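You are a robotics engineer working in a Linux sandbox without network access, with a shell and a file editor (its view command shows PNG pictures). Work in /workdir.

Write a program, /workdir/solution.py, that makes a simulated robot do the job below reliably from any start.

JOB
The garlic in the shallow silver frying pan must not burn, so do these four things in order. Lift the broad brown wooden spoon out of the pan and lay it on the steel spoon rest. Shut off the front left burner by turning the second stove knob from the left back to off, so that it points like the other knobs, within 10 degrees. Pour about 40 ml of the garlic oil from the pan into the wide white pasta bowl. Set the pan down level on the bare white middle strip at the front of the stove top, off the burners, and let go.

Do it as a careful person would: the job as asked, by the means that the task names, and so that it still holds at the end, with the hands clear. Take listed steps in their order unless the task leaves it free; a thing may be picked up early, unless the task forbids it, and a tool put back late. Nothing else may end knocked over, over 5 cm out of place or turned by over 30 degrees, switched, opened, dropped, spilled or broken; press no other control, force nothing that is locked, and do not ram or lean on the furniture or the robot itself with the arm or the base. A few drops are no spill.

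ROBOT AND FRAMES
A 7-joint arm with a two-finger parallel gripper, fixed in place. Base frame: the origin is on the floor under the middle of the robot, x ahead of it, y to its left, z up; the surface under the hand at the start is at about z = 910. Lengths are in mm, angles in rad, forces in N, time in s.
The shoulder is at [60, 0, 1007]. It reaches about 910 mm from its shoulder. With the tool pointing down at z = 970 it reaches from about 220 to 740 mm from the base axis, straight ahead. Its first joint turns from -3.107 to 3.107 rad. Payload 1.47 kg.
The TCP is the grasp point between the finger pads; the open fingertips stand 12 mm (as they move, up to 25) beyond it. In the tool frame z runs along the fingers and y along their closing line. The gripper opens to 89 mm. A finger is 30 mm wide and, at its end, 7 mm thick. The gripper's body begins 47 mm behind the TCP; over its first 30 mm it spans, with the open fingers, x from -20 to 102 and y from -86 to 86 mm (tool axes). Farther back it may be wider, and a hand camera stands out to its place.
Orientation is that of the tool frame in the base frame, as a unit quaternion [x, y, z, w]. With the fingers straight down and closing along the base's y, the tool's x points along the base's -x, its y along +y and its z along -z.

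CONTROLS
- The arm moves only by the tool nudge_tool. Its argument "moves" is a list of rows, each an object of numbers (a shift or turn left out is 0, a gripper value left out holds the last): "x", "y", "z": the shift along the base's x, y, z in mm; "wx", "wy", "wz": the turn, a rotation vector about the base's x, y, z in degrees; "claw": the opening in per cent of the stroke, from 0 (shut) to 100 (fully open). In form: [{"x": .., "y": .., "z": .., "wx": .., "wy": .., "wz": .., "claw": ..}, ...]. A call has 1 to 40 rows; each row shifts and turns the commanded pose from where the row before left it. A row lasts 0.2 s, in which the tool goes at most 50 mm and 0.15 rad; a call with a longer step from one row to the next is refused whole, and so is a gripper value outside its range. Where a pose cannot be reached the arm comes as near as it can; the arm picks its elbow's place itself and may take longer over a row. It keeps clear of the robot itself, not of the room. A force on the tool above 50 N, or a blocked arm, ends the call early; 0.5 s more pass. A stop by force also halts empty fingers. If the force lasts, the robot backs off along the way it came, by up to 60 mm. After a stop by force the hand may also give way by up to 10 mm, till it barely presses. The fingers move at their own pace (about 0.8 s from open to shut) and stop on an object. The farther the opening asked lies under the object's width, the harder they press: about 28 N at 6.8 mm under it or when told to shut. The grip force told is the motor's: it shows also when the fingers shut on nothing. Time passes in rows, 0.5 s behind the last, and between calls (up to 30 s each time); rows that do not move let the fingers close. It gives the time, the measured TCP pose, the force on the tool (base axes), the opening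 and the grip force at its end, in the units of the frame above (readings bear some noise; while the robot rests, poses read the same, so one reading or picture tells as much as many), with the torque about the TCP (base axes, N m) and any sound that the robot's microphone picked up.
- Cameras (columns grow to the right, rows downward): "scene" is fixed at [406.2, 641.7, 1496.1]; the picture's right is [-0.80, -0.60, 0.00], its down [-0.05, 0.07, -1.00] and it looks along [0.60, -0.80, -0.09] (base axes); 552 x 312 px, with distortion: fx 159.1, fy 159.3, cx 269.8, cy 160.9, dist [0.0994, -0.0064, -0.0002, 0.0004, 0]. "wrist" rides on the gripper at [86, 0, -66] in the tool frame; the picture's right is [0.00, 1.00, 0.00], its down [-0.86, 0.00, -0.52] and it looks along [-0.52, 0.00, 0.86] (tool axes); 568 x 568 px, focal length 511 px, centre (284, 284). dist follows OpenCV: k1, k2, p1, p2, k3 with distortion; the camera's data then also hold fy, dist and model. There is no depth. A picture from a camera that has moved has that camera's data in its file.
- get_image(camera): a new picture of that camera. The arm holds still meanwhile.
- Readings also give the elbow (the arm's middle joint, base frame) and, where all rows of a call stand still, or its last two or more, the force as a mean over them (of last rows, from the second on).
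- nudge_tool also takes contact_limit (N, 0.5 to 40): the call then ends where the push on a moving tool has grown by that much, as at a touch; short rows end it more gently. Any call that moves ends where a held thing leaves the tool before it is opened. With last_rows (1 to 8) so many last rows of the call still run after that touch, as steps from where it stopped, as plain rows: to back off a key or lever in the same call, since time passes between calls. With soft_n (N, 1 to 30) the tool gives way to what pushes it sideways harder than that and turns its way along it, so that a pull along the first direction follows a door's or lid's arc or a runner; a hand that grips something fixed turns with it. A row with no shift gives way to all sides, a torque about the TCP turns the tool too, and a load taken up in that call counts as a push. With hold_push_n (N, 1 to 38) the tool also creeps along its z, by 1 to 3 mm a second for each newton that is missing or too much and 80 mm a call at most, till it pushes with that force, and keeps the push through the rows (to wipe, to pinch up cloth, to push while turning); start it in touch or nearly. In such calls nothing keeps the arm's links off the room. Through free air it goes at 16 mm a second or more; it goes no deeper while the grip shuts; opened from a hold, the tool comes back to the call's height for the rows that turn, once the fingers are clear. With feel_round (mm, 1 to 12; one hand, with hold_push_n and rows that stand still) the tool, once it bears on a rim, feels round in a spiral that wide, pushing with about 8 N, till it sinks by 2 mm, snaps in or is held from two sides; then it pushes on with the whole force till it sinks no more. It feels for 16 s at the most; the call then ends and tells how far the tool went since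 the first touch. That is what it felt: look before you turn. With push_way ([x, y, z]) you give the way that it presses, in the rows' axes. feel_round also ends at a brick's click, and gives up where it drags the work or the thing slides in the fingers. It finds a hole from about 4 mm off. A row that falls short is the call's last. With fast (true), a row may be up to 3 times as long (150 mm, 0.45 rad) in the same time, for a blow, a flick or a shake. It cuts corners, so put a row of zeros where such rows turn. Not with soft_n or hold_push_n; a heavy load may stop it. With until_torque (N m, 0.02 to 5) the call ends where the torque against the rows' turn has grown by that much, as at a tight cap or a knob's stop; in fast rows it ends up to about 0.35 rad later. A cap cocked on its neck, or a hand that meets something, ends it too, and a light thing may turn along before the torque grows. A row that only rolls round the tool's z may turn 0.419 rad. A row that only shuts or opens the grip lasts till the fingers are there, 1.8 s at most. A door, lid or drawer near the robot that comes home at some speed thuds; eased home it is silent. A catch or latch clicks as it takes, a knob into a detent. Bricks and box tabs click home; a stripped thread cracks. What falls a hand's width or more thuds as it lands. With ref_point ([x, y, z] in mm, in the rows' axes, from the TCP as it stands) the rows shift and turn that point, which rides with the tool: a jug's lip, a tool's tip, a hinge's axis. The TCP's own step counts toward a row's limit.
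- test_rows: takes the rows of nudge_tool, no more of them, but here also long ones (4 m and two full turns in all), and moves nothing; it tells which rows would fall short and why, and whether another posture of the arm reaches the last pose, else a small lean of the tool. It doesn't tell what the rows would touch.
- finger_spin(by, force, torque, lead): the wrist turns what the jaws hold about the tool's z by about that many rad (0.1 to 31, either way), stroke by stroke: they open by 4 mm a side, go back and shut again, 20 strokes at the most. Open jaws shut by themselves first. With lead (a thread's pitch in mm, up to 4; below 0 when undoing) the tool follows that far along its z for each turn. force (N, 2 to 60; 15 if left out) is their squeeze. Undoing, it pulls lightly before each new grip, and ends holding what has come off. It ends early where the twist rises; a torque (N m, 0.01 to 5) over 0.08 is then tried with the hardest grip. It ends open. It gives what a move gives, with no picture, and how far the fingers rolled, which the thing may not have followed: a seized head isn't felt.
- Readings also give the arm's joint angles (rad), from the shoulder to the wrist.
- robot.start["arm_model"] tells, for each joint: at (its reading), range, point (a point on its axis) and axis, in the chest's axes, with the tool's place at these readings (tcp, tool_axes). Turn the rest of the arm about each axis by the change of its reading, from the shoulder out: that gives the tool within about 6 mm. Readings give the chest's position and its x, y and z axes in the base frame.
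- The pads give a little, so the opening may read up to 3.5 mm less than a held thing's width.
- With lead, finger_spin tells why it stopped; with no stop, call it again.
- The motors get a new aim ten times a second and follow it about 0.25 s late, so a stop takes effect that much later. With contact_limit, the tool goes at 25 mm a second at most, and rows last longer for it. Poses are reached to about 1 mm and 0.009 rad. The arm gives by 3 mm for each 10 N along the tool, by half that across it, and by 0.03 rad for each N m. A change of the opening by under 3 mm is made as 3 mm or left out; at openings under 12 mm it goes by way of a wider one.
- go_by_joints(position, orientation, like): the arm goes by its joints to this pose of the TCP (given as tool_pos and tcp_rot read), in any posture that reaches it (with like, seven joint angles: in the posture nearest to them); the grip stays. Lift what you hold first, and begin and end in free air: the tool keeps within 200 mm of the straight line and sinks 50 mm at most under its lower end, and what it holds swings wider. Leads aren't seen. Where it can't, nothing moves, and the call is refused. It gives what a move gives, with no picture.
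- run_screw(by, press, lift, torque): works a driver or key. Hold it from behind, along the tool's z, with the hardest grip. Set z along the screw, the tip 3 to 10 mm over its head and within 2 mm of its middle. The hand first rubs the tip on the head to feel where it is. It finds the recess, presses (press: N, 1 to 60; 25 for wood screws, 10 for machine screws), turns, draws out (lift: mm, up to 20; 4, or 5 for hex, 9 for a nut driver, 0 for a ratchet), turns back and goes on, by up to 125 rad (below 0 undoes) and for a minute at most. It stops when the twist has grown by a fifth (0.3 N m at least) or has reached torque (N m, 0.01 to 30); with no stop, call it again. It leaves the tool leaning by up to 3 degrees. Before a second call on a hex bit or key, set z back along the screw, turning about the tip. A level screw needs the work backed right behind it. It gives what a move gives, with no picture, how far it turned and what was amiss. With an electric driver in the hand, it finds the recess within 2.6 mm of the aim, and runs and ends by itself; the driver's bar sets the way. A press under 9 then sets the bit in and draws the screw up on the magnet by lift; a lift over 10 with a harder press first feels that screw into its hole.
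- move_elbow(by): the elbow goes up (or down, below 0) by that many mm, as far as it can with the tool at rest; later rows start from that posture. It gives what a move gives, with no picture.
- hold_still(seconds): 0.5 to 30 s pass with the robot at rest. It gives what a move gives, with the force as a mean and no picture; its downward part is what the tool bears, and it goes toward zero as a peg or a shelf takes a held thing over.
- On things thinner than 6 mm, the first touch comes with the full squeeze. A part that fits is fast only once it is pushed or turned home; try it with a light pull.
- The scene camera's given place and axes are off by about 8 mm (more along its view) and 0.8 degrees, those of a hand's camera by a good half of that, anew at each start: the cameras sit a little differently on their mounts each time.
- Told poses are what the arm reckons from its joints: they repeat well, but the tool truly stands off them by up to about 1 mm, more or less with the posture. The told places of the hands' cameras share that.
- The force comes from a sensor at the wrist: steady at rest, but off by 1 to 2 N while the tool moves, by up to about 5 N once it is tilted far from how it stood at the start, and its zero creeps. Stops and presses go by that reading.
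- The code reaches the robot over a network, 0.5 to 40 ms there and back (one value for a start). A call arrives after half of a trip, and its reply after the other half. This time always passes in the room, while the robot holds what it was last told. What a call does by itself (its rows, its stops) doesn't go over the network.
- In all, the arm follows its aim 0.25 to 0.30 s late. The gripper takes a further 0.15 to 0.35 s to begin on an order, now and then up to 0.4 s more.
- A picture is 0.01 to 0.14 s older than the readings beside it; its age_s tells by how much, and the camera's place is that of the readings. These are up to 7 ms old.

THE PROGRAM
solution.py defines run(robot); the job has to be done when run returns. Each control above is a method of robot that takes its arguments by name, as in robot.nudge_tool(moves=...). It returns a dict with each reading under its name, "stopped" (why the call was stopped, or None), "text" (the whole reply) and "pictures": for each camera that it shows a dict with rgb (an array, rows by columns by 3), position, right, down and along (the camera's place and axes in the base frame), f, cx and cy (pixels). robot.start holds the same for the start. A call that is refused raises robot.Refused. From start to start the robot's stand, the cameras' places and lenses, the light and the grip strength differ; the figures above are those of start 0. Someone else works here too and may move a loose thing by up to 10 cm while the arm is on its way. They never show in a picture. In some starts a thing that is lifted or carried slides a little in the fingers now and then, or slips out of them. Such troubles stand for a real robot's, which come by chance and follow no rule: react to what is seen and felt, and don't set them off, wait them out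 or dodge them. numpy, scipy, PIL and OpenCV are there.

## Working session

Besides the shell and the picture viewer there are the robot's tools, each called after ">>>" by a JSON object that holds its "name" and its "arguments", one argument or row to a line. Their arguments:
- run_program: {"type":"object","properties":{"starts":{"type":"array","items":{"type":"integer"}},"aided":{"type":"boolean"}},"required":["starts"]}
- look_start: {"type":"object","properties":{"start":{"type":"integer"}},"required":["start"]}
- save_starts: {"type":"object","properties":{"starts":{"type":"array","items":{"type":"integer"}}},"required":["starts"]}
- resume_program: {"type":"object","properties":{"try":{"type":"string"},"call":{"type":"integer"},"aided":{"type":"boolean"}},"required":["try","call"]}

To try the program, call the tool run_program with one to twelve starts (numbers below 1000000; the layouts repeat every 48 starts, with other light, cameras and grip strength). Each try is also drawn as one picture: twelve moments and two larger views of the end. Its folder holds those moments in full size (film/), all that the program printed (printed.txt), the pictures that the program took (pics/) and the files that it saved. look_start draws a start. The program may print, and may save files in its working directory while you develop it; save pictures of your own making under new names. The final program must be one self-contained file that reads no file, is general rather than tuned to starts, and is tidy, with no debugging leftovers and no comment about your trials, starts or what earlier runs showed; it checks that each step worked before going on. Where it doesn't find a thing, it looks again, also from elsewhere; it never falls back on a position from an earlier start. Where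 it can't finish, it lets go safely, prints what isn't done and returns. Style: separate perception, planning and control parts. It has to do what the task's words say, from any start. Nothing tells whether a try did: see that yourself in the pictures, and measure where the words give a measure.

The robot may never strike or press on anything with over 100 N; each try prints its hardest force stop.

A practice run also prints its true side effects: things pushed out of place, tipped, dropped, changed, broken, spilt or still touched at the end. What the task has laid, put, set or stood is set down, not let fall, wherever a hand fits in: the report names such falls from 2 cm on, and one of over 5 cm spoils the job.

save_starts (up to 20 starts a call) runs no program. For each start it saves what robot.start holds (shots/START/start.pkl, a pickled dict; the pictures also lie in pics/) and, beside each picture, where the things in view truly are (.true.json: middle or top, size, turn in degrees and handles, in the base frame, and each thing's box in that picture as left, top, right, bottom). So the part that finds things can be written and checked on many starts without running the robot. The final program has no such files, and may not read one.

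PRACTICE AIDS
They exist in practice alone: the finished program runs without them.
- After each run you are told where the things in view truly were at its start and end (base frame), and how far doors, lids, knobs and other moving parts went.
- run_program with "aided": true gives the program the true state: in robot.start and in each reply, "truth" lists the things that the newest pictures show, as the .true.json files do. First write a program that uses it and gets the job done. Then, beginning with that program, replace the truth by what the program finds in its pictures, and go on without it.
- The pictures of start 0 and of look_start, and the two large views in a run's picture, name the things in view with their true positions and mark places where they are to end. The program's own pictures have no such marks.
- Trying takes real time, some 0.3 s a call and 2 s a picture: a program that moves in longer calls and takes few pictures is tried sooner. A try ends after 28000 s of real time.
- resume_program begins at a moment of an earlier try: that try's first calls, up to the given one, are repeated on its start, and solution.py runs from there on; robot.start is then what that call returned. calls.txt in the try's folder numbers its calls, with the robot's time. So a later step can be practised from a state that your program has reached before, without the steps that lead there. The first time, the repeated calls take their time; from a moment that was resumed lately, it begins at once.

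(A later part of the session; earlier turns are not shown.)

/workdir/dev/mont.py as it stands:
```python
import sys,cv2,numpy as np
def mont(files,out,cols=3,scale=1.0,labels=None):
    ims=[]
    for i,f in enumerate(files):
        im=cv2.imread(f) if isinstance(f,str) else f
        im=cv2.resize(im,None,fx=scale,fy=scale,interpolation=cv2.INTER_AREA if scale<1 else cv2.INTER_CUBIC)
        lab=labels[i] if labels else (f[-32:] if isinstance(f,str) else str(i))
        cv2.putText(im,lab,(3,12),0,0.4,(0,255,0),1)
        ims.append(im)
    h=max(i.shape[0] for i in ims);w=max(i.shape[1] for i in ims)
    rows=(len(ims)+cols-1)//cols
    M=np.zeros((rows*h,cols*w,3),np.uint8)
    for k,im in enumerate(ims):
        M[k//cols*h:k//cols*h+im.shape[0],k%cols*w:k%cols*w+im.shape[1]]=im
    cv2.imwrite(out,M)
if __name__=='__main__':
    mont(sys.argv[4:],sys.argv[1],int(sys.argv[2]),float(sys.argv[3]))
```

View /tmp/a.png

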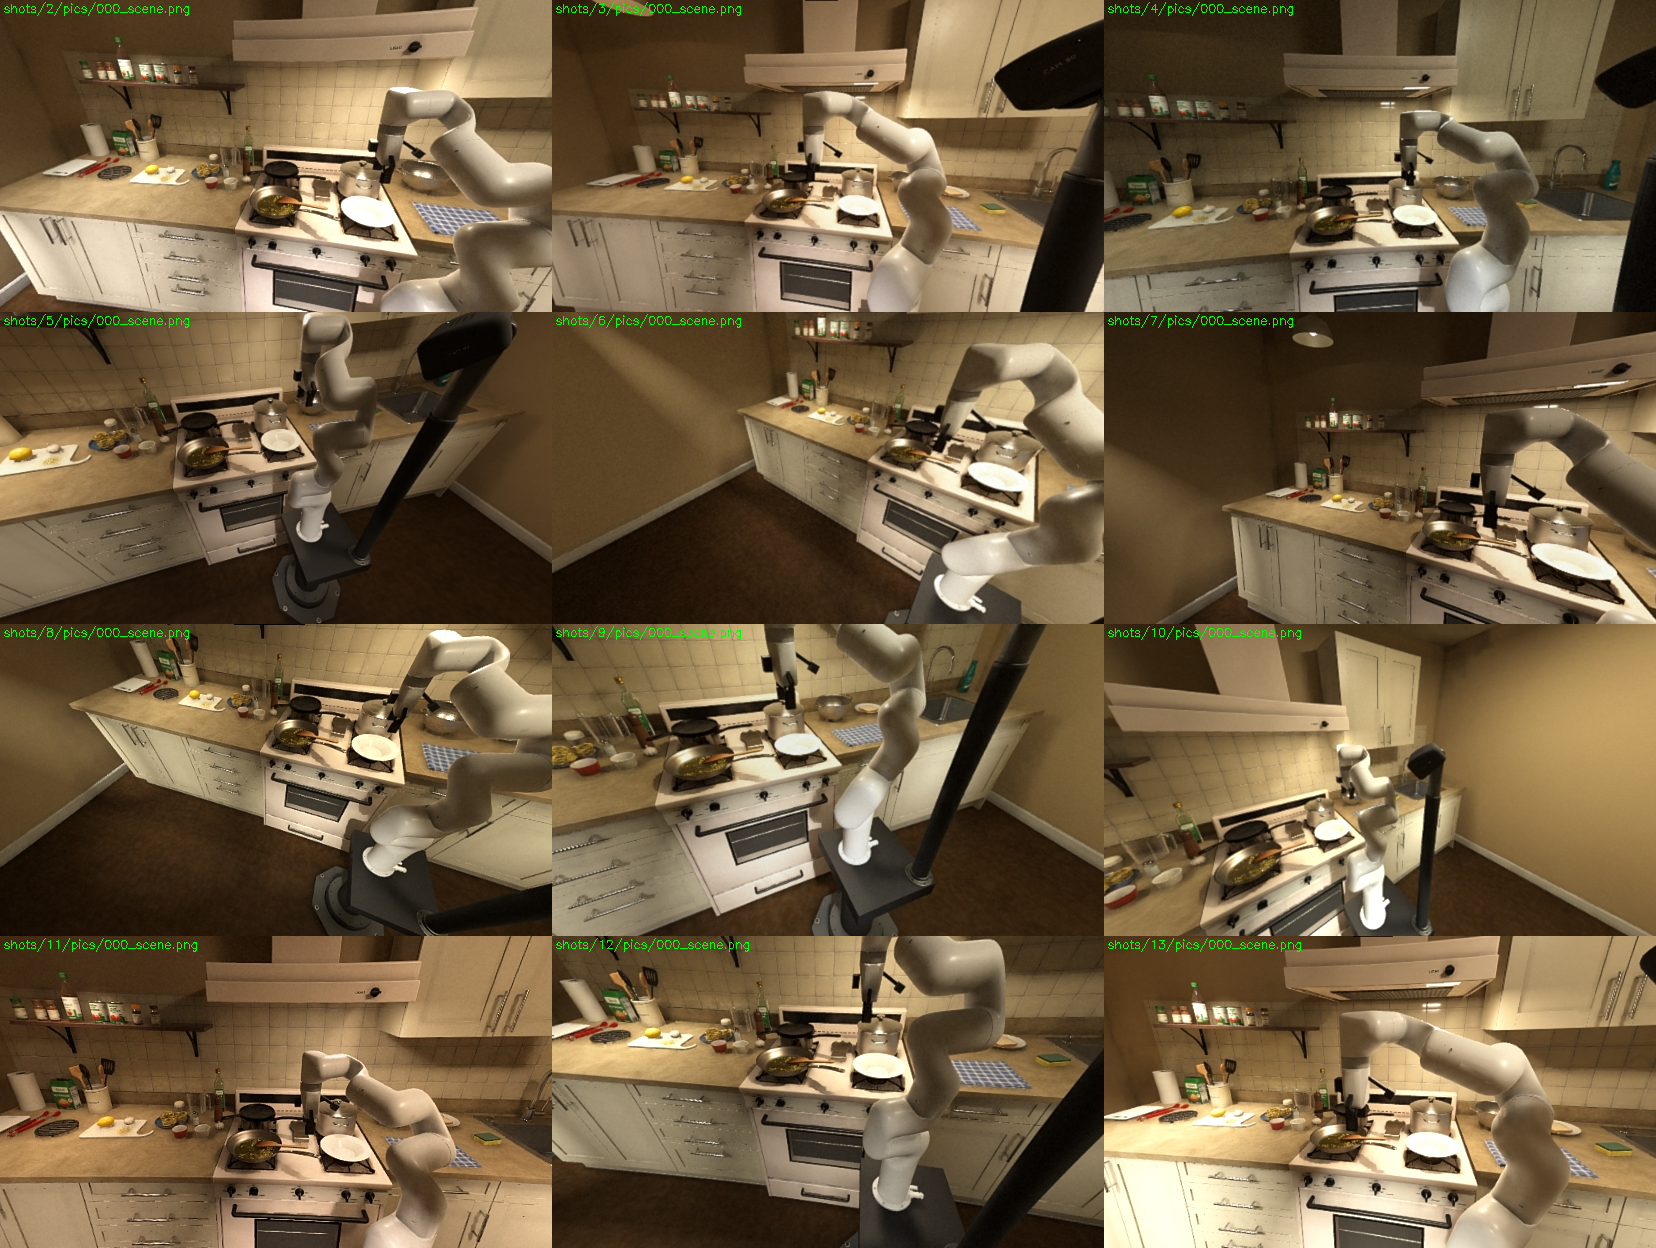

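View /tmp/b.png

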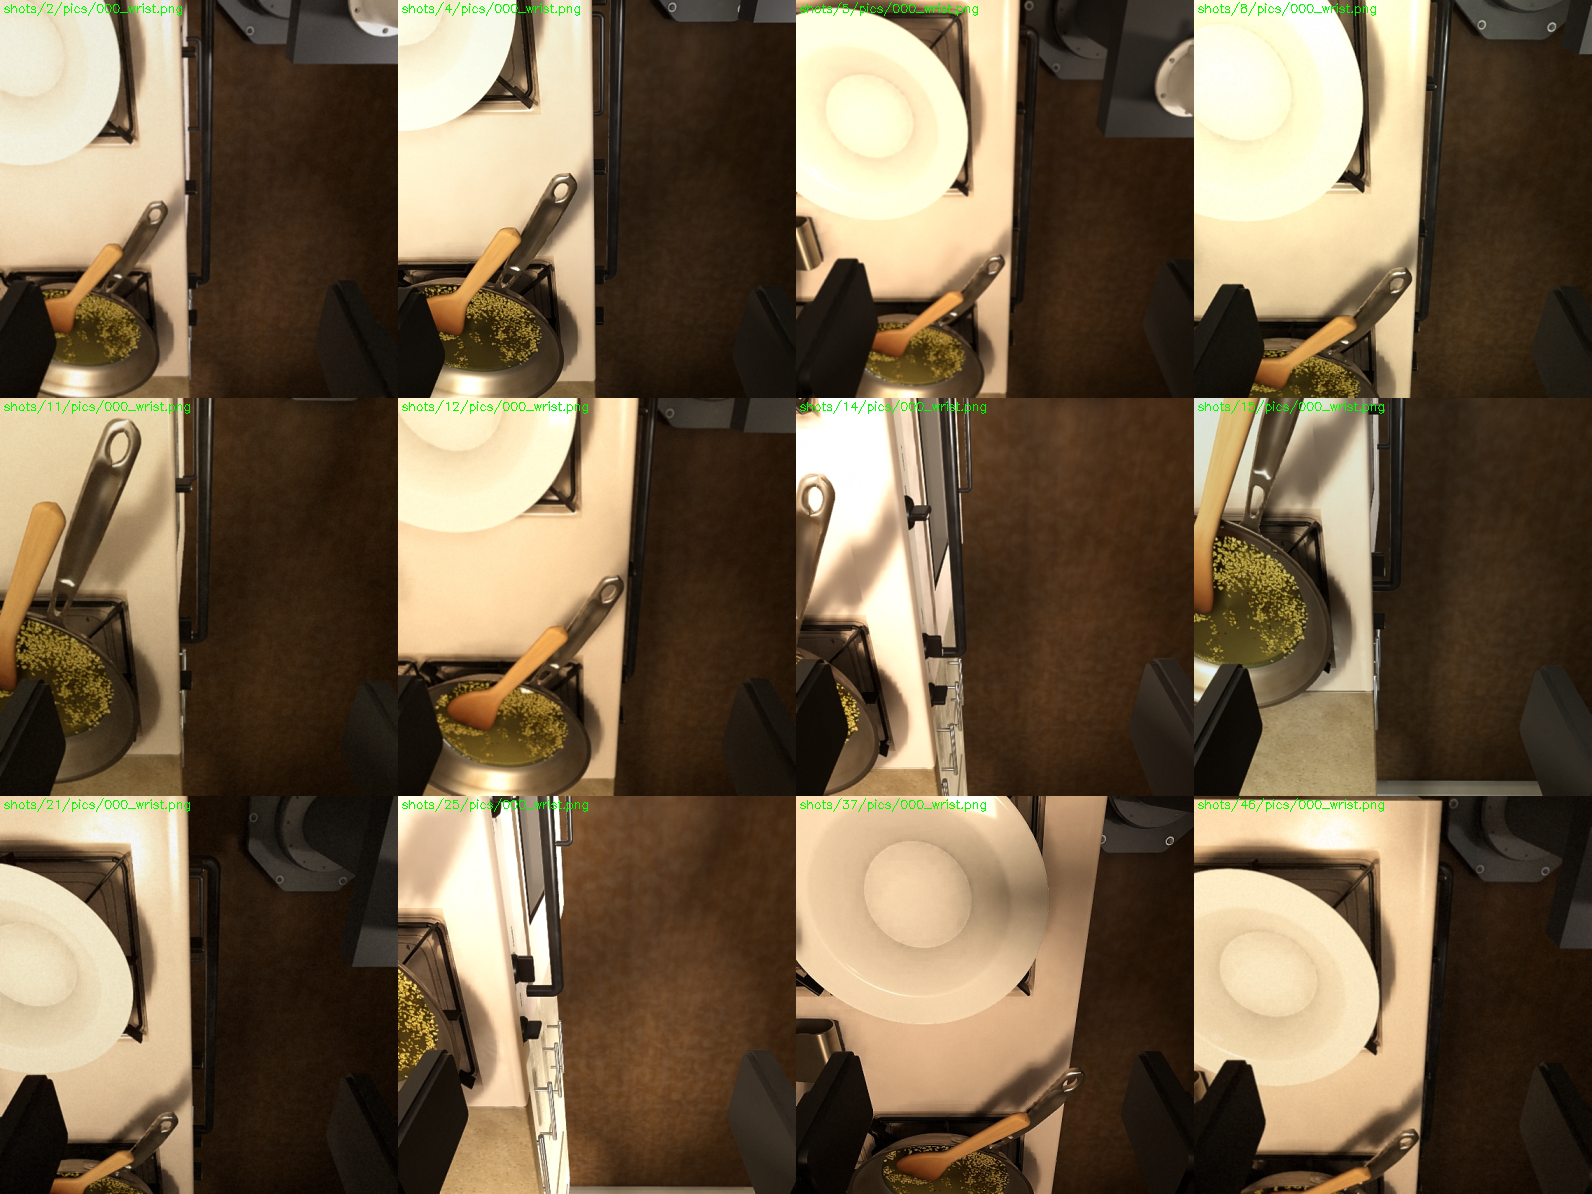

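```bash
cd /workdir; cat > dev/lib.py <<'E'
import numpy as np, time, pickle
from scipy.spatial.transform import Rotation as Rot
def unit(v):
    v=np.asarray(v,float); return v/np.linalg.norm(v)
def frame(z,x):
    z=unit(z); x=np.asarray(x,float); x=unit(x-z*(x@z)); return np.column_stack([x,np.cross(z,x),z])
def rot(axis,deg): return Rot.from_rotvec(unit(axis)*np.radians(deg)).as_matrix()
CAM=np.array([86,0,-66.]); CAMR=np.column_stack([[0,1,0],unit([-0.856,0,-0.517]),unit([-0.517,0,0.856])])
def campose(eye,target,down):
    a=unit(np.array(target,float)-eye); d=np.array(down,float); d=unit(d-a*(d@a)); r=np.cross(d,a)
    R=np.column_stack([r,d,a])@CAMR.T
    return np.array(eye,float)-R@CAM,R
class Arm:
    def __init__(s,robot):
        s.r=robot; s.take(robot.start)
    def take(s,r):
        s.last=r; s.p=np.array(r['tool_pos'],float); s.R=Rot.from_quat(r['tcp_rot']).as_matrix(); return r
    def rows(s,p,R,step=40,astep=7,p0=None,R0=None):
        p0=s.p if p0 is None else p0; R0=s.R if R0 is None else R0
        d=np.array(p,float)-p0; w=np.degrees(Rot.from_matrix(R@R0.T).as_rotvec())
        n=int(max(1,np.ceil(np.linalg.norm(d)/step),np.ceil(np.linalg.norm(w)/astep)))
        return [dict(zip(('x','y','z','wx','wy','wz'),map(float,np.r_[d,w]/n))) for _ in range(n)]
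    def go(s,p=None,R=None,step=40,astep=7,claw=None,tag='',**kw):
        p=s.p if p is None else np.array(p,float); R=s.R if R is None else R
        rows=s.rows(p,R,step,astep)
        if claw is not None: rows[0]['claw']=claw
        for i in range(0,len(rows),40):
            r=s.take(s.r.nudge_tool(moves=rows[i:i+40],**kw))
            if r['stopped']: break
        s.say(tag,p,R); return r
    def say(s,tag,p=None,R=None):
        r=s.last
        e='' if p is None else f"err {np.round(s.p-p,1)} {np.degrees(Rot.from_matrix(s.R@R.T).magnitude()):.1f}"
        print(f"{tag} t={r['t']:.1f} p={np.round(s.p,1)} {e} F={r['ft_force']} M={r['moment']} w={r['gripper_width']} g={r['grip_force']} q={np.round(r['joint angles'],2)} stop={r['stopped']}")
    def claw(s,c,tag='claw'):
        r=s.take(s.r.nudge_tool(moves=[{'claw':c}])); s.say(tag); return r
    def pic(s,cam='wrist'):
        return s.r.get_image(camera=cam)['pictures'][cam]
    def look(s,eye,target,down,tag='look'):
        p,R=campose(np.array(eye,float),target,down); s.go(p,R,tag=tag); return s.pic()
E
cat > solution.py <<'E'
import sys; sys.path.insert(0,'/workdir/dev')
from lib import *
def run(robot):
    a=Arm(robot)
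    r=a.go(a.p+[0,0,50]); print(r['text']); print(r.keys(), r['pictures'].keys())
    a.look([280,-430,1400],[280,-520,914],[1,0,0]); a.pic('scene')
    a.look([280,-560,1350],[270,-680,914],[1,0,0])
    a.look([400,-430,1330],[420,-440,914],[1,0,0])
    a.look([160,-450,1330],[160,-450,914],[1,0,0])
    a.look([270,-600,1230],[255,-710,914],[1,0,0])
    a.look([300,-380,1250],[300,-400,914],[1,0,0])
    a.look([330,-150,1200],[400,-420,970],[1,0,0])
    a.look([400,-100,1050],[400,-420,970],[1,0,0])
    a.look([450,-50,950],[470,-310,838],[1,0,0]); a.pic('scene')
E
```

```text
(no output)
```

>>> {"name": "run_program", "arguments": {
  "starts": [0],
  "aided": true
}}

```text
start 0: the program ran to its end; ended at 14 s after 21 calls; force stops 0; side effects: none; picture: runs/005_start0/film.png
truly, at the start (base frame, mm): wooden spoon middle [369.0, -452.0, 985.0], turned 147.0 degrees; spoon rest middle [252.0, -711.0, 930.0], turned -91.0 degrees; front left burner knob middle [485.0, -303.0, 838.0], turned to 90.0 degrees (shut 0.0, open 165.0); frying pan middle [408.0, -429.0, 978.0], turned 152.0 degrees; pasta bowl middle [62.0, -469.0, 956.0], turned 180.0 degrees; stove middle strip top [281.0, -435.0, 914.0], turned 180.0 degrees; burner grate middle [62.0, -472.0, 922.0], turned 180.0 degrees; stock pot lid middle [62.0, -699.0, 1094.0], turned -90.0 degrees; stock pot middle [62.0, -699.0, 1003.0], turned -90.0 degrees; burner grate middle [62.0, -696.0, 922.0], turned 0.0 degrees; oven knob middle [283.0, -303.0, 838.0], turned to 0.0 degrees (shut 0.0, open 265.0); burner grate middle [500.0, -472.0, 922.0], turned -180.0 degrees
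truly, at the end (base frame, mm): wooden spoon middle [369.0, -452.0, 985.0], turned 147.0 degrees; spoon rest middle [252.0, -711.0, 930.0], turned -91.0 degrees; front left burner knob middle [485.0, -303.0, 838.0], turned to 90.0 degrees (shut 0.0, open 165.0); frying pan middle [408.0, -429.0, 978.0], turned 152.0 degrees; pasta bowl middle [62.0, -469.0, 956.0], turned 180.0 degrees; stove middle strip top [281.0, -435.0, 914.0], turned 180.0 degrees; back left burner knob middle [585.0, -303.0, 838.0], turned to 0.0 degrees (shut 0.0, open 165.0); oven knob middle [283.0, -303.0, 838.0], turned to 0.0 degrees (shut 0.0, open 265.0); burner grate middle [500.0, -472.0, 922.0], turned -180.0 degrees
truly, parts that move: front left burner knob turns from 0 (shut) to 165 (open) degrees: 90 at the start, 90 to 90 on the way, 90 at the end; oven knob turns from 0 (shut) to 265 (open) degrees: 0 at the start, 0 to 0 on the way, 0 at the end; hood light knob turns from 0 (shut) to 90 (open) degrees: 90 at the start, 90 to 90 on the way, 90 at the end; back left burner knob turns from 0 (shut) to 165 (open) degrees: 0 at the start, 0 to 0 on the way, 0 at the end
 t=1.0 p=[ 145.  -431.2 1240.8] err [-0.3  0.   0.1] 0.0 F=[0.1, -0.4, -0.1] M=[0.06, 0.02, -0.01] w=88.8 g=0.1 q=[-1.36  0.06 -0.02  1.16  0.    1.92  1.76] stop=None
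t: 1.0
tool_pos: [145.0, -431.2, 1240.8]
tcp_rot: [0.0, 1.0, 0.0, 0.0]
ft_force: [0.1, -0.4, -0.1]
moment: [0.06, 0.02, -0.01]
gripper_width: 88.8
grip_force: 0.1
joint angles: [-1.36, 0.056, -0.017, 1.162, 0.002, 1.923, 1.765]
elbow: [73.0, -67.0, 1297.0]
joints allow a turn about the tool's z of: [1.222, -4.712]
chest position: [-0.0, -0.1, 1007.0]
chest axes: [[1.0, 0.0, 0.0], [0.0, 1.0, 0.0001], [0.0, -0.0001, 1.0]]
dict_keys(['stopped', 'text', 't', 'tool_pos', 'tcp_rot', 'ft_force', 'moment', 'gripper_width', 'grip_force', 'joint angles', 'elbow', "joints allow a turn about the tool's z of", 'chest position', 'chest axes', 'truth', 'pictures']) dict_keys([])
look t=2.3 p=[ 238.3 -440.  1271.9] err [-81.2   8.4 -28.8] 15.4 F=[-0.5, 0.9, -0.4] M=[-0.13, -0.07, 0.03] w=88.8 g=0.1 q=[-1.02  0.49  0.05  0.44 -0.41  2.26  1.94] stop=None
look t=3.2 p=[ 239.  -441.8 1270.4] err [-78.3 145.2  18.6] 18.2 F=[-0.5, 0.3, 0.0] M=[-0.04, -0.07, 0.02] w=88.8 g=0.1 q=[-0.98  0.48 -0.03  0.47 -0.37  2.24  1.93] stop=None
look t=4.2 p=[ 244.3 -440.9 1268. ] err [-200.    -8.5   36.9] 12.1 F=[-0.5, 0.6, -0.4] M=[-0.11, -0.05, 0.03] w=88.8 g=0.0 q=[-0.96  0.52 -0.06  0.41 -0.35  2.26  1.93] stop=None
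look t=5.3 p=[ 198.8 -449.6 1229.8] err [-0.7  0.4  0.8] 0.2 F=[-1.4, 1.4, 0.5] M=[-0.19, -0.17, 0.09] w=88.8 g=0.0 q=[-0.96  0.38 -0.05  0.83 -0.53  2.16  1.88] stop=None
look t=6.9 p=[ 247.8 -533.6 1183.6] err [-57.1 100.1  50.5] 10.4 F=[-0.4, 1.3, -0.2] M=[-0.17, -0.07, 0.11] w=88.8 g=0.1 q=[-0.93  0.76 -0.13  0.4  -0.55  2.1   1.9 ] stop=None
look t=8.5 p=[ 338.7 -385.4 1150. ] err [-0.8  0.6  0.8] 0.3 F=[-0.9, 1.2, -0.2] M=[-0.14, -0.1, 0.09] w=88.8 g=0.0 q=[-0.69  0.35 -0.04  1.1  -0.43  2.04  2.3 ] stop=None
look t=10.8 p=[ 388.5 -219.9 1140.4] err [ 0.2 -0.3 -0.3] 0.2 F=[0.4, 0.5, 0.2] M=[-0.03, 0.02, -0.02] w=88.8 g=0.2 q=[-1.15 -0.37  0.88  2.01 -0.62  1.52  3.05] stop=None
look t=12.5 p=[ 439.8 -198.3 1025.2] err [ 0.3 -0.4 -0.3] 0.2 F=[0.8, 1.5, 1.1] M=[0.08, -0.06, 0.0] w=88.8 g=0.0 q=[-1.94 -1.28  1.54  2.01 -0.08  1.31  3.06] stop=None
look t=13.9 p=[ 496.3 -139.7  910.8] err [-0.2  0.2 -0.5] 0.3 F=[0.6, 1.1, 1.0] M=[0.06, -0.04, 0.0] w=88.8 g=0.0 q=[-1.98 -1.57  1.6   1.82  0.37  1.42  2.92] stop=None
```

```bash
cd /workdir; ls runs/005_start0 runs/005_start0/pics; cat runs/005_start0/calls.txt | cut -c1-200 | head; cd runs/005_start0/pics; python3 /workdir/dev/mont.py /tmp/a.png 3 1 $(ls *_wrist.png | tail -9)
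```

```text
runs/005_start0:
calls.txt
film
film.png
pics
printed.txt
solution.py

runs/005_start0/pics:
000_scene.json
000_scene.png
000_wrist.json
000_wrist.png
003_wrist.json
003_wrist.png
004_scene.json
004_scene.png
006_wrist.json
006_wrist.png
008_wrist.json
008_wrist.png
010_wrist.json
010_wrist.png
012_wrist.json
012_wrist.png
015_wrist.json
015_wrist.png
017_wrist.json
017_wrist.png
019_wrist.json
019_wrist.png
022_wrist.json
022_wrist.png
023_scene.json
023_scene.png
1 1.0 s nudge_tool
2 2.3 s nudge_tool
3 2.3 s get_image
4 2.4 s get_image
5 3.2 s nudge_tool
6 3.3 s get_image
7 4.2 s nudge_tool
8 4.2 s get_image
9 5.3 s nudge_tool
10 5.3 s get_image
```

View /tmp/a.png

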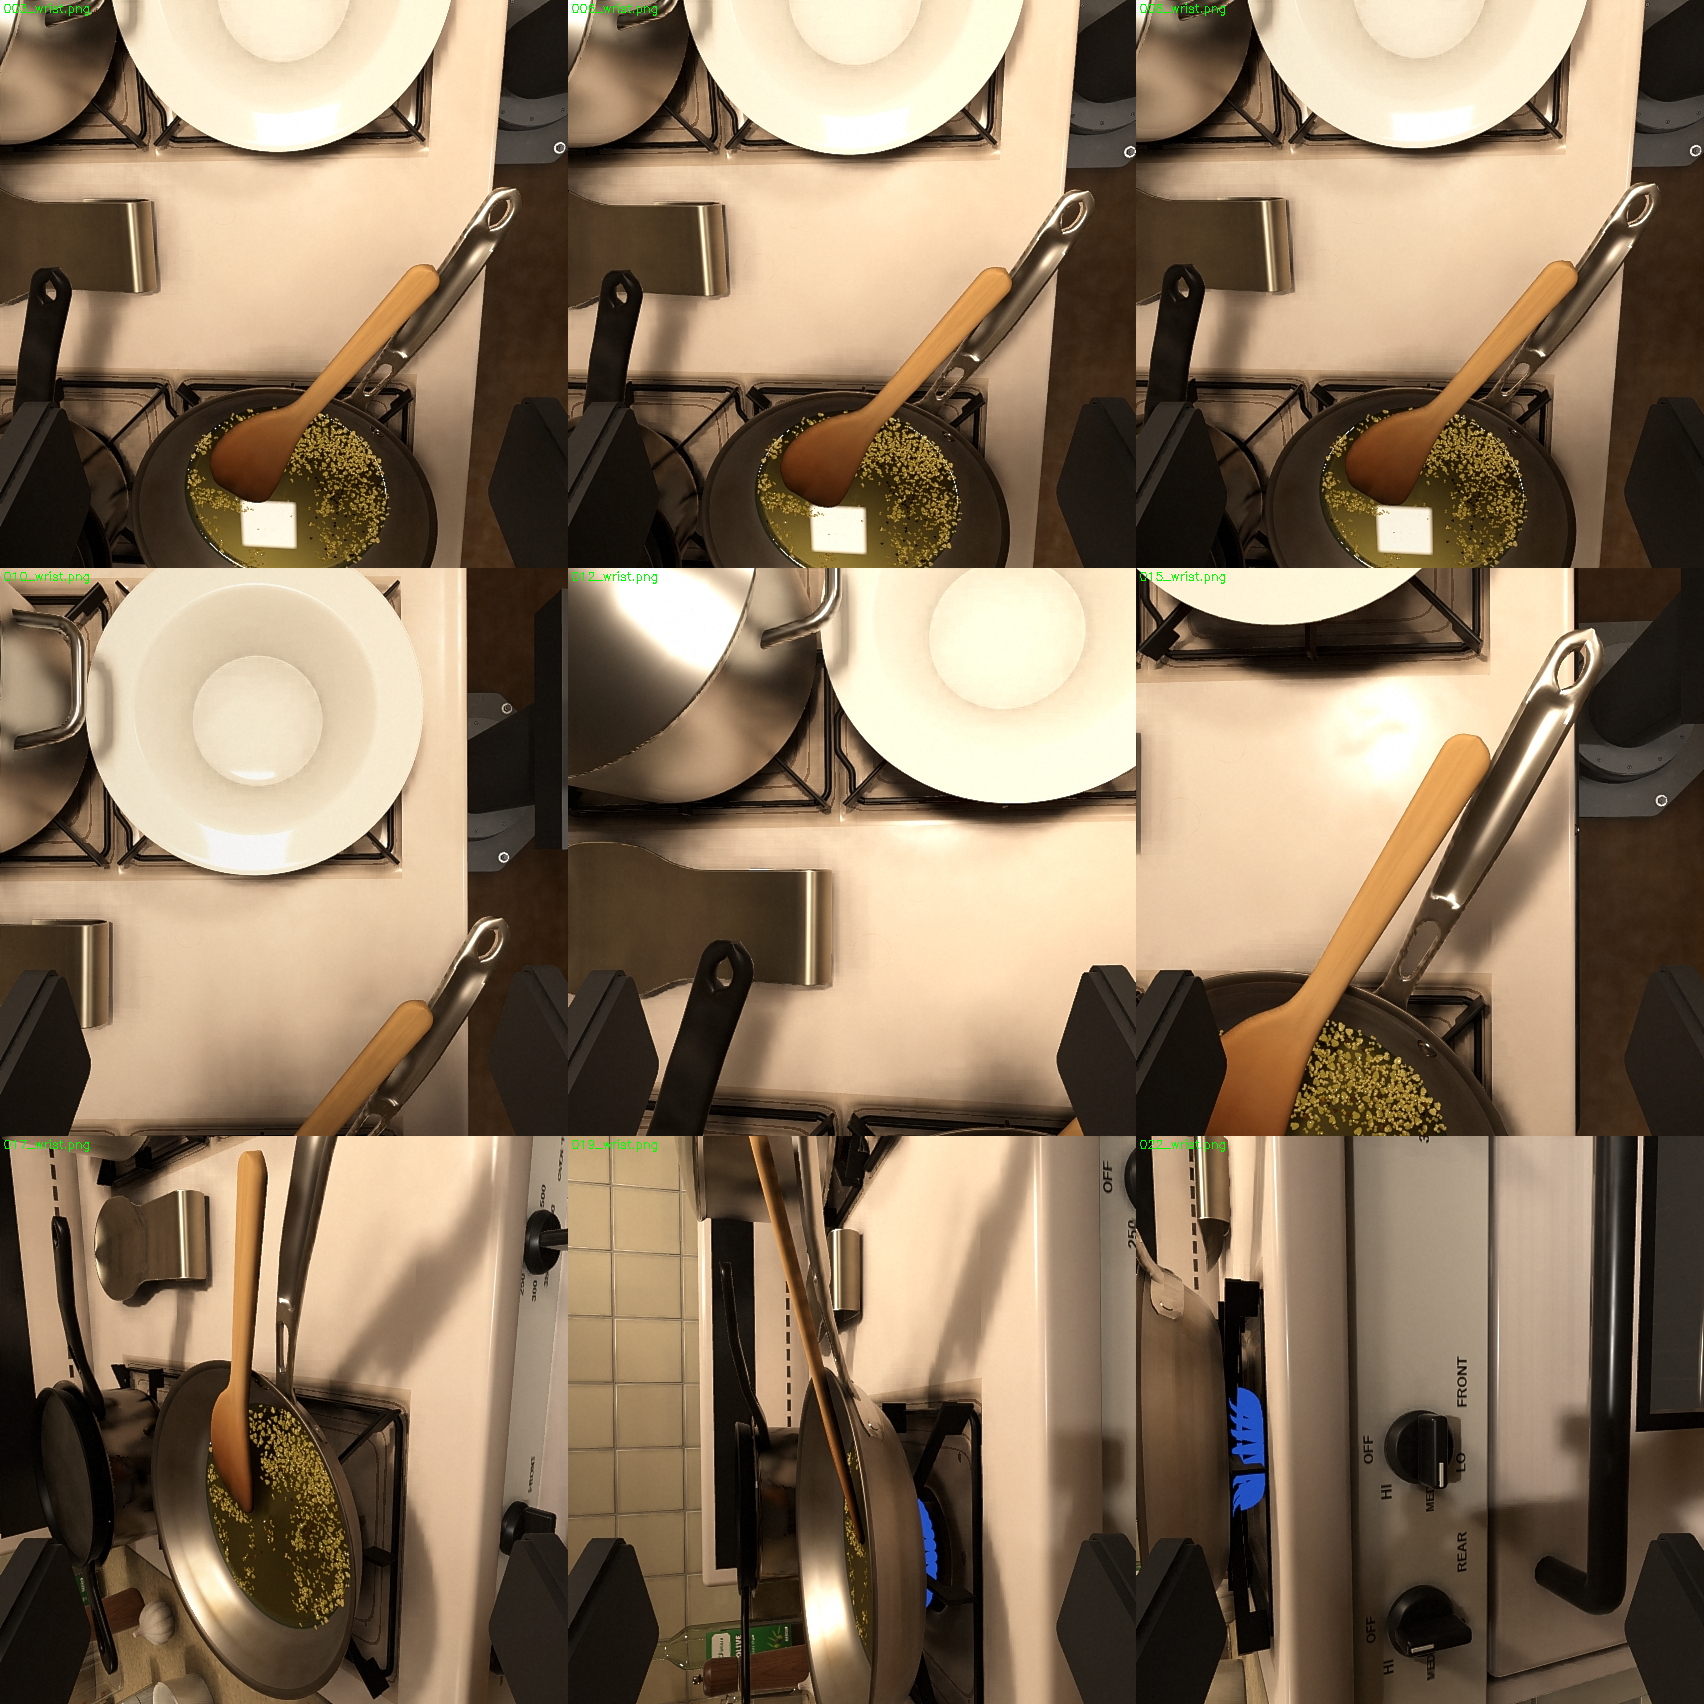

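```bash
cd /workdir; cat > dev/kin.py <<'E'
import numpy as np,pickle
from scipy.spatial.transform import Rotation as Rot
from scipy.optimize import least_squares
from lib import *
def rodr(a,t):
    K=np.array([[0,-a[2],a[1]],[a[2],0,-a[0]],[-a[1],a[0],0]]); return np.eye(3)+np.sin(t)*K+(1-np.cos(t))*K@K
class Kin:
    def __init__(s,start):
        m=start['arm_model']; c=np.array(start['chest position'])
        s.at=np.array(m['at']); s.lim=np.array(m['range']); s.pt=np.array(m['point'])+c; s.ax=np.array([unit(a) for a in m['axis']])
        s.tcp=np.array(m['tcp'])+c; s.R0=Rot.from_matrix(np.array(m['tool_axes']).T).as_matrix()
    def fk(s,q,full=False):
        R=np.eye(3); t=np.zeros(3); P=[];A=[]
        for i in range(7):
            P.append(R@s.pt[i]+t); A.append(R@s.ax[i])
            Ri=rodr(s.ax[i],q[i]-s.at[i]); t=t+R@(s.pt[i]-Ri@s.pt[i]); R=R@Ri
        if full: return R@s.tcp+t,R@s.R0,np.array(P),np.array(A)
        return R@s.tcp+t,R@s.R0
    def ik(s,p,R,q0,it=60,margin=0.03):
        q=np.array(q0,float)
        for _ in range(it):
            pc,Rc,P,A=s.fk(q,True)
            e=np.r_[(p-pc)/300,Rot.from_matrix(R@Rc.T).as_rotvec()]
            if np.abs(e).max()<3e-4: return q,True
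            J=np.vstack([np.cross(A,pc-P).T/300,A.T])
            free=np.ones(7,bool)
            for _ in range(3):
                Jf=J*free; dq=Jf.T@np.linalg.solve(Jf@Jf.T+1e-3*np.eye(6),e)
                dq*=min(1,0.4/np.abs(dq).max())
                bad=free&((q+dq<s.lim[:,0]+margin)|(q+dq>s.lim[:,1]-margin))
                if not bad.any(): break
                free&=~bad
            q=np.clip(q+dq,s.lim[:,0]+margin,s.lim[:,1]-margin)
        return q,False
K=Kin(pickle.load(open('/workdir/shots/0/start.pkl','rb')))
if __name__=='__main__':
    np.set_printoptions(precision=2,suppress=True,linewidth=200)
    print(K.fk([-1.98,-1.57,1.6,1.82,0.37,1.42,2.92]))
    print(K.fk(np.zeros(7),True))
    print(K.fk([0,0,0,1,0,0,0],True))
E
cd dev; python3 kin.py; cat > /workdir/dev/geo.py <<'E'
import json,cv2,numpy as np
class V:
    def __init__(s,f):
        s.im=cv2.imread(f+'.png'); d=json.load(open(f+'.json')); s.d=d
        s.c=np.array(d['position']); s.R=np.column_stack([d['right'],d['down'],d['along']]); s.f=d['f']; s.cx=d['cx']; s.cy=d['cy']; s.dist=np.array(d.get('dist',[0,0,0,0,0.]),float)
        s.K=np.array([[s.f,0,s.cx],[0,d.get('fy',s.f),s.cy],[0,0,1]])
    def proj(s,P):
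        q=(np.atleast_2d(np.array(P,float))-s.c)@s.R
        return cv2.projectPoints(q,np.zeros(3),np.zeros(3),s.K,s.dist)[0][:,0]
    def ray(s,u,v):
        n=cv2.undistortPoints(np.array([[[u,v]]],float),s.K,s.dist)[0,0]
        r=s.R@np.r_[n,1]; return r/np.linalg.norm(r)
    def onz(s,u,v,z):
        r=s.ray(u,v); return s.c+r*(z-s.c[2])/r[2]
def tri(*obs):
    A=np.zeros((3,3));b=np.zeros(3)
    for v,u,w in obs:
        r=v.ray(u,w);M=np.eye(3)-np.outer(r,r);A+=M;b+=M@v.c
    P=np.linalg.solve(A,b); return np.round(P,1),[np.round(v.proj(P)[0]-[u,w],1).tolist() for v,u,w in obs]
E
python3 - <<'E'
import sys; sys.path.insert(0,'/workdir/dev')
from geo import *
v={n:V(f'/workdir/runs/005_start0/pics/{n:03d}_wrist') for n in (3,6,8,10,12,15,17,19,22)}
print('black handle hole',tri((v[3],51,293),(v[12],727-568,968-568),(v[17],60,1235-1136)))
print('pan hole',tri((v[3],501,211),(v[10],487,940-568),(v[15],1575-1136,665-568)))
print('spoon end',tri((v[3],430,265),(v[10],425,1002-568),(v[15],1473-1136,735-568),(v[17],255,1151-1136)))
print('curl corner',tri((v[3],153,199),(v[10],108,920-568),(v[12],831-568,870-568)))
print('curl corner2',tri((v[3],156,293),(v[10],108,1026-568),(v[12],831-568,987-568)))
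import pickle
for s in range(8):
    d=pickle.load(open(f'/workdir/shots/{s}/start.pkl','rb'))
    p=d['pictures']['wrist']; from scipy.spatial.transform import Rotation as Rot
    R=Rot.from_quat(d['tcp_rot']).as_matrix()
    print({k:x for k,x in p.items() if k not in('rgb','position','right','down','along')},p['rgb'].shape,np.round(R.T@(p['position']-d['tool_pos']),1),np.round(R.T@p['along'],3),np.round(R.T@p['right'],3))
E
```

```text
(array([ 496.87, -139.32,  909.61]), array([[-0.89,  0.  , -0.45],
       [ 0.42,  0.4 , -0.82],
       [ 0.18, -0.92, -0.36]]))
(array([ -41.04,    0.01, 1889.25]), array([[-1.,  0.,  0.],
       [-0., -1.,  0.],
       [ 0.,  0.,  1.]]), array([[  60.  ,    0.  , 1007.  ],
       [  60.  ,    0.  , 1007.  ],
       [  59.98,    0.05, 1299.98],
       [ 112.53,    0.05, 1299.99],
       [  35.05,   -0.03, 1642.5 ],
       [  35.05,   -0.03, 1642.5 ],
       [ -40.97,    0.  , 1739.55]]), array([[ 0.,  0.,  1.],
       [-0.,  1.,  0.],
       [ 0., -0.,  1.],
       [-0.,  1., -0.],
       [ 0., -0.,  1.],
       [-0.,  1., -0.],
       [ 0.,  0.,  1.]]))
(array([ 525.4 ,    0.06, 1747.59]), array([[-0.54,  0.  ,  0.84],
       [-0.  , -1.  ,  0.  ],
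       [ 0.84, -0.  ,  0.54]]), array([[  60.  ,    0.  , 1007.  ],
       [  60.  ,    0.  , 1007.  ],
       [  59.98,    0.05, 1299.98],
       [ 112.53,    0.05, 1299.99],
       [ 358.88,   -0.  , 1550.25],
       [ 358.88,   -0.  , 1550.25],
       [ 399.46,    0.04, 1666.66]]), array([[ 0.  ,  0.  ,  1.  ],
       [-0.  ,  1.  ,  0.  ],
       [ 0.  , -0.  ,  1.  ],
       [-0.  ,  1.  , -0.  ],
       [ 0.84,  0.  ,  0.54],
       [-0.  ,  1.  ,  0.  ],
       [ 0.84,  0.  ,  0.54]]))
black handle hole (array([ 261.4, -615.8, 1051.1]), [[1.9, -3.0], [-1.6, 2.2], [-0.8, 1.0]])
pan hole (array([ 213.5, -324.1, 1016. ]), [[-0.6, -0.5], [1.2, 0.3], [-0.6, 0.5]])
spoon end (array([ 247.2, -369.2, 1032.1]), [[0.4, 1.2], [-3.0, 0.6], [2.9, -2.4], [0.4, -0.4]])
curl corner (array([ 214.2, -590.3,  922.6]), [[-0.8, 0.5], [1.8, 0.4], [-0.9, -1.1]])
curl corner2 (array([ 294.6, -586.9,  938. ]), [[1.0, -0.2], [-0.7, 1.3], [-0.5, -1.1]])
{'f': 510.9, 'cx': 284.0, 'cy': 284.0, 'age_s': 0.031} (568, 568, 3) [ 87.    0.2 -67. ] [-0.517 -0.     0.856] [-0.  1.  0.]
{'f': 510.9, 'cx': 284.0, 'cy': 284.0, 'age_s': 0.048} (568, 568, 3) [ 86.3   0.6 -67. ] [-0.518  0.001  0.855] [ 0.001  1.    -0.   ]
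{'f': 510.9, 'cx': 284.0, 'cy': 284.0, 'age_s': 0.09} (568, 568, 3) [ 86.7  -0.6 -66.7] [-0.518 -0.003  0.855] [-0.001  1.     0.003]
{'f': 510.9, 'cx': 284.0, 'cy': 284.0, 'age_s': 0.135} (568, 568, 3) [ 86.4  -0.6 -67. ] [-0.518 -0.001  0.855] [-0.  1.  0.]
{'f': 510.9, 'cx': 284.0, 'cy': 284.0, 'age_s': 0.043} (568, 568, 3) [ 87.    0.4 -67.1] [-0.518 -0.     0.855] [0.001 1.    0.001]
{'f': 510.9, 'cx': 284.0, 'cy': 284.0, 'age_s': 0.095} (568, 568, 3) [ 86.3  -0.9 -66.8] [-0.518  0.002  0.856] [ 0.003  1.    -0.001]
{'f': 510.9, 'cx': 284.0, 'cy': 284.0, 'age_s': 0.11} (568, 568, 3) [ 87.    0.4 -67.2] [-0.516  0.001  0.856] [0.001 1.    0.   ]
{'f': 510.9, 'cx': 284.0, 'cy': 284.0, 'age_s': 0.016} (568, 568, 3) [ 86.1  -0.8 -66.9] [-0.519  0.     0.854] [-0.  1. -0.]
```

```bash
cd /workdir; cat >> dev/lib.py <<'E'
def jgo(a,p,R,like=None,tag='jgo'):
    kw={} if like is None else dict(like=[float(x) for x in like])
    try:
        a.take(a.r.go_by_joints(position=[float(x) for x in p],orientation=[float(x) for x in Rot.from_matrix(R).as_quat()],**kw))
    except a.r.Refused as e:
        print(tag,'refused',e); return False
    a.say(tag,np.array(p,float),R); return True
E
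cat > dev/t1.py <<'E'
from kin import *
np.set_printoptions(precision=2,suppress=True,linewidth=200)
rng=np.random.default_rng(0)
def sols(p,R,n=40):
    out=[]
    for _ in range(n):
        q0=rng.uniform(K.lim[:,0],K.lim[:,1]); q,ok=K.ik(p,R,q0,it=80)
        if ok:
            P=K.fk(q,True)[2]
            if P[3][2]>1100 : out.append(np.r_[q,P[3]])
    return np.array(out)
def d(yaw,el): 
    y,e=np.radians([yaw,el]); return np.array([np.cos(y)*np.cos(e),np.sin(y)*np.cos(e),np.sin(e)])
if __name__=='__main__':
  for off in [(0,0,0),(0,-100,0),(100,-50,0)]:
    for lean in (5,20):
        print('off',off,'lean',lean)
        s=sols(np.array([300,-407,1025.])+off,frame(-d(147,90-lean+11),d(147,0)))
        print(s[np.argsort(s[:,2])][::3] if len(s) else None)
        s=sols(np.array([240,-575,970.])+off,frame(-d(90,90-lean),d(90,0)))
        print(s[np.argsort(s[:,2])][::3] if len(s) else None)
E
cd dev; python3 t1.py
```

```text
off (0, 0, 0) lean 5
[[   2.07   -0.69   -3.01    0.93    3.02   -1.62   -0.39  173.64 -195.36 1200.73]
 [   2.02   -0.69   -2.91    0.94    2.96   -1.63   -0.36  169.82 -197.79 1200.47]
 [   0.84   -0.28   -1.71    1.78   -0.31    1.44    2.92   40.34 -100.45 1286.51]
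 [  -0.86    0.7    -0.35    0.93   -2.97   -1.63   -0.57  194.08 -183.56 1199.17]
 [  -1.11    0.69    0.22    0.93    2.96   -1.63   -0.36  170.24 -197.64 1200.36]
 [  -2.95   -0.19    1.84    1.79    0.13    1.4     2.57  136.14  -37.03 1292.39]
 [   2.34   -0.06    2.92    1.79   -0.03    1.39    2.7    99.32  -57.33 1296.45]]
[[   1.1    -0.63   -2.07    1.52   -0.62    1.26   -2.47   13.4  -192.88 1228.88]
 [   0.97   -0.94   -1.67    1.48   -1.      1.49   -2.3   -31.73 -227.96 1175.  ]
 [   0.99   -1.24   -1.38    1.46   -1.32    1.74   -2.21  -45.65 -257.28 1113.06]
 [  -2.      0.59    0.99    1.52   -0.55    1.23   -2.51   22.85 -187.46 1235.23]
 [   2.13   -0.4     2.84    1.55    0.1     1.13   -2.9   131.67 -144.02 1257.47]]
off (0, 0, 0) lean 20
[[   1.79    0.13   -2.87    2.05    0.13    1.08    2.58   76.03   -8.38 1304.13]
 [   1.39   -0.62   -1.98    1.36    2.59   -1.36   -0.06   74.27 -192.49 1233.6 ]
 [   0.57   -0.83   -1.22    1.99   -0.79    1.37   -3.02  -85.39 -152.64 1217.15]
 [   0.25   -0.39   -1.16    2.04   -0.34    1.13    2.93  -15.95  -69.58 1286.27]
 [  -1.38    0.43    0.46    1.33    3.01   -1.28   -0.37  114.46 -157.62 1253.57]
 [  -2.85   -1.05    1.15    1.96    1.08    1.66    1.91  307.51   25.36 1170.43]
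 [   2.94    0.19    2.34    2.05   -0.08    1.08    2.74   33.17  -33.19 1301.61]
 [   2.15   -0.4     3.      1.33   -3.     -1.28   -0.57  143.58 -140.47 1255.79]]
[[   1.55   -0.24   -2.76    1.87   -0.3     0.74   -2.61   77.11 -116.53 1280.38]
 [   0.93   -0.45   -2.02    1.83   -0.71    0.88   -2.36   10.07 -146.48 1261.28]
 [  -0.11    0.71   -1.4     1.82    0.8     0.93    2.97  251.73  -72.26 1222.92]
 [  -0.4     0.34   -0.93    1.87    0.25    0.74   -2.98  162.29  -88.73 1272.08]
 [  -1.02    0.84   -0.51    0.84   -2.83   -1.19    0.19  167.15 -225.71 1168.79]
 [  -1.76    0.26    0.57    1.86   -0.37    0.76   -2.57   65.39 -121.17 1278.84]
 [  -2.32    0.61    1.33    1.81   -0.92    1.     -2.25  -24.16 -165.83 1239.45]
 [   2.37   -1.17    1.56    0.94   -1.83   -1.47   -0.19  215.74 -226.02 1122.21]
 [   2.42   -0.25    2.59    1.87    0.03    0.72   -2.84  129.06  -98.34 1279.35]]
off (0, -100, 0) lean 5
[[   1.33   -0.57   -2.11    1.34   -0.51    1.59    2.9    59.79 -187.38 1238.29]
 [  -0.75    0.41   -0.47    1.37    0.12    1.49    2.51  160.8  -126.29 1256.99]
 [  -1.81    0.57    1.02    1.34   -0.5     1.59    2.89   60.79 -186.46 1239.04]
 [   2.65   -0.5     2.28    1.36    0.3     1.52    2.39  192.47 -115.59 1247.23]]
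[[   1.42   -1.19   -1.65    0.74   -1.3     1.72   -2.55   70.65 -278.73 1110.92]
 [  -1.11    0.88   -0.44    0.8     0.32    1.42   -2.99  153.16 -239.72 1156.86]]
off (0, -100, 0) lean 20
[[   1.44   -0.21   -2.54    1.7    -0.04    1.14    2.61   76.11 -106.07 1284.67]
 [  -2.13    0.35    1.13    1.69   -0.27    1.17    2.77   36.11 -128.57 1274.42]]
[[   1.55   -0.59   -2.72    1.38   -0.42    0.91   -2.63   77.73 -203.23 1223.78]
 [  -0.5     1.09   -1.44    1.32    1.15    1.24    2.91  264.81 -172.18 1137.42]
 [  -0.95    0.6    -0.47    1.39    0.21    0.88   -2.98  159.77 -178.77 1223.08]
 [  -2.05    1.26    1.68    1.3    -1.56    1.52   -2.3   -21.47 -270.07 1102.09]]
off (100, -50, 0) lean 5
[[   1.98   -0.44   -2.8     1.3    -0.17    1.53    2.89  143.43 -148.73 1250.99]
 [   1.45   -1.1    -1.4     1.21   -1.15    1.97   -2.93   80.94 -261.5  1147.65]
 [  -1.28    0.46    0.51    1.29   -0.24    1.54    2.93  133.94 -157.69 1248.4 ]
 [   2.74   -0.52    2.4     1.29    0.29    1.55    2.61  210.81 -102.1  1242.47]]
[[   1.73   -0.82   -2.59    0.95   -0.44    1.39   -2.54  125.16 -236.92 1175.03]
 [   1.49   -1.27   -1.44    0.88   -1.48    1.8    -2.31   90.64 -280.59 1101.52]
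 [  -1.55    0.92    0.9     0.93   -0.73    1.48   -2.44  106.43 -251.27 1159.71]
 [   2.14   -0.77    2.89    0.96    0.14    1.35   -2.78  177.57 -209.9  1182.3 ]]
off (100, -50, 0) lean 20
[[   0.07    1.13   -1.85    1.58    1.25    1.74    2.11  321.57  -32.98 1145.2 ]
 [   1.1    -0.84   -1.53    1.62   -0.87    1.42   -2.97    7.75 -216.97 1203.97]
 [   1.12   -0.97   -1.42    1.6    -1.      1.52   -2.91    2.32 -236.79 1177.9 ]
 [  -0.45    0.23   -0.57    1.67    0.2     1.14    2.65  146.    -72.75 1282.53]
 [  -2.04    0.86    1.63    1.61   -0.88    1.43   -2.97    6.91 -219.23 1201.26]]
[[   1.88   -0.52   -2.94    1.43   -0.33    0.9    -2.5   128.   -178.96 1234.95]
 [  -0.5     0.68   -0.86    1.43    0.45    0.93   -2.93  226.57 -135.48 1213.16]
 [  -1.61    0.62    0.7     1.41   -0.67    1.     -2.33   86.2  -204.28 1221.93]]/workdir/dev/kin.py:29: RuntimeWarning: divide by zero encountered in scalar divide
  dq*=min(1,0.4/np.abs(dq).max())
```

```bash
cd /workdir; cat > solution.py <<'E'
import sys; sys.path.insert(0,'/workdir/dev')
from lib import *
def d(yaw,el): 
    y,e=np.radians([yaw,el]); return np.array([np.cos(y)*np.cos(e),np.sin(y)*np.cos(e),np.sin(e)])
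def orbit(a,t,yaw,el,dist,tag='o'):
    t=np.array(t,float); eye=t+dist*d(yaw,el)
    return a.look(eye,t,d(yaw,el-90),tag=f'{tag} {yaw} {el}')
def run(robot):
    a=Arm(robot)
    a.go([200,-400,1200],frame(-d(130,80),-d(130,0)))
    orbit(a,[330,-480,960],110,80,400)
    orbit(a,[280,-520,950],95,70,430)
    orbit(a,[250,-700,930],100,55,400)
    orbit(a,[250,-720,930],115,45,330)
    orbit(a,[250,-720,930],75,45,350)
    orbit(a,[70,-470,950],75,80,370)
    orbit(a,[290,-390,1000],147,90,250)
    orbit(a,[290,-390,1000],147,75,220)
    orbit(a,[490,-475,960],147,88,370)
    orbit(a,[490,-475,960],130,65,370)
    orbit(a,[330,-400,1000],80,55,300)
    orbit(a,[330,-400,1000],62,40,300)
    a.pic('scene')
E
```

```text
(no output)
```

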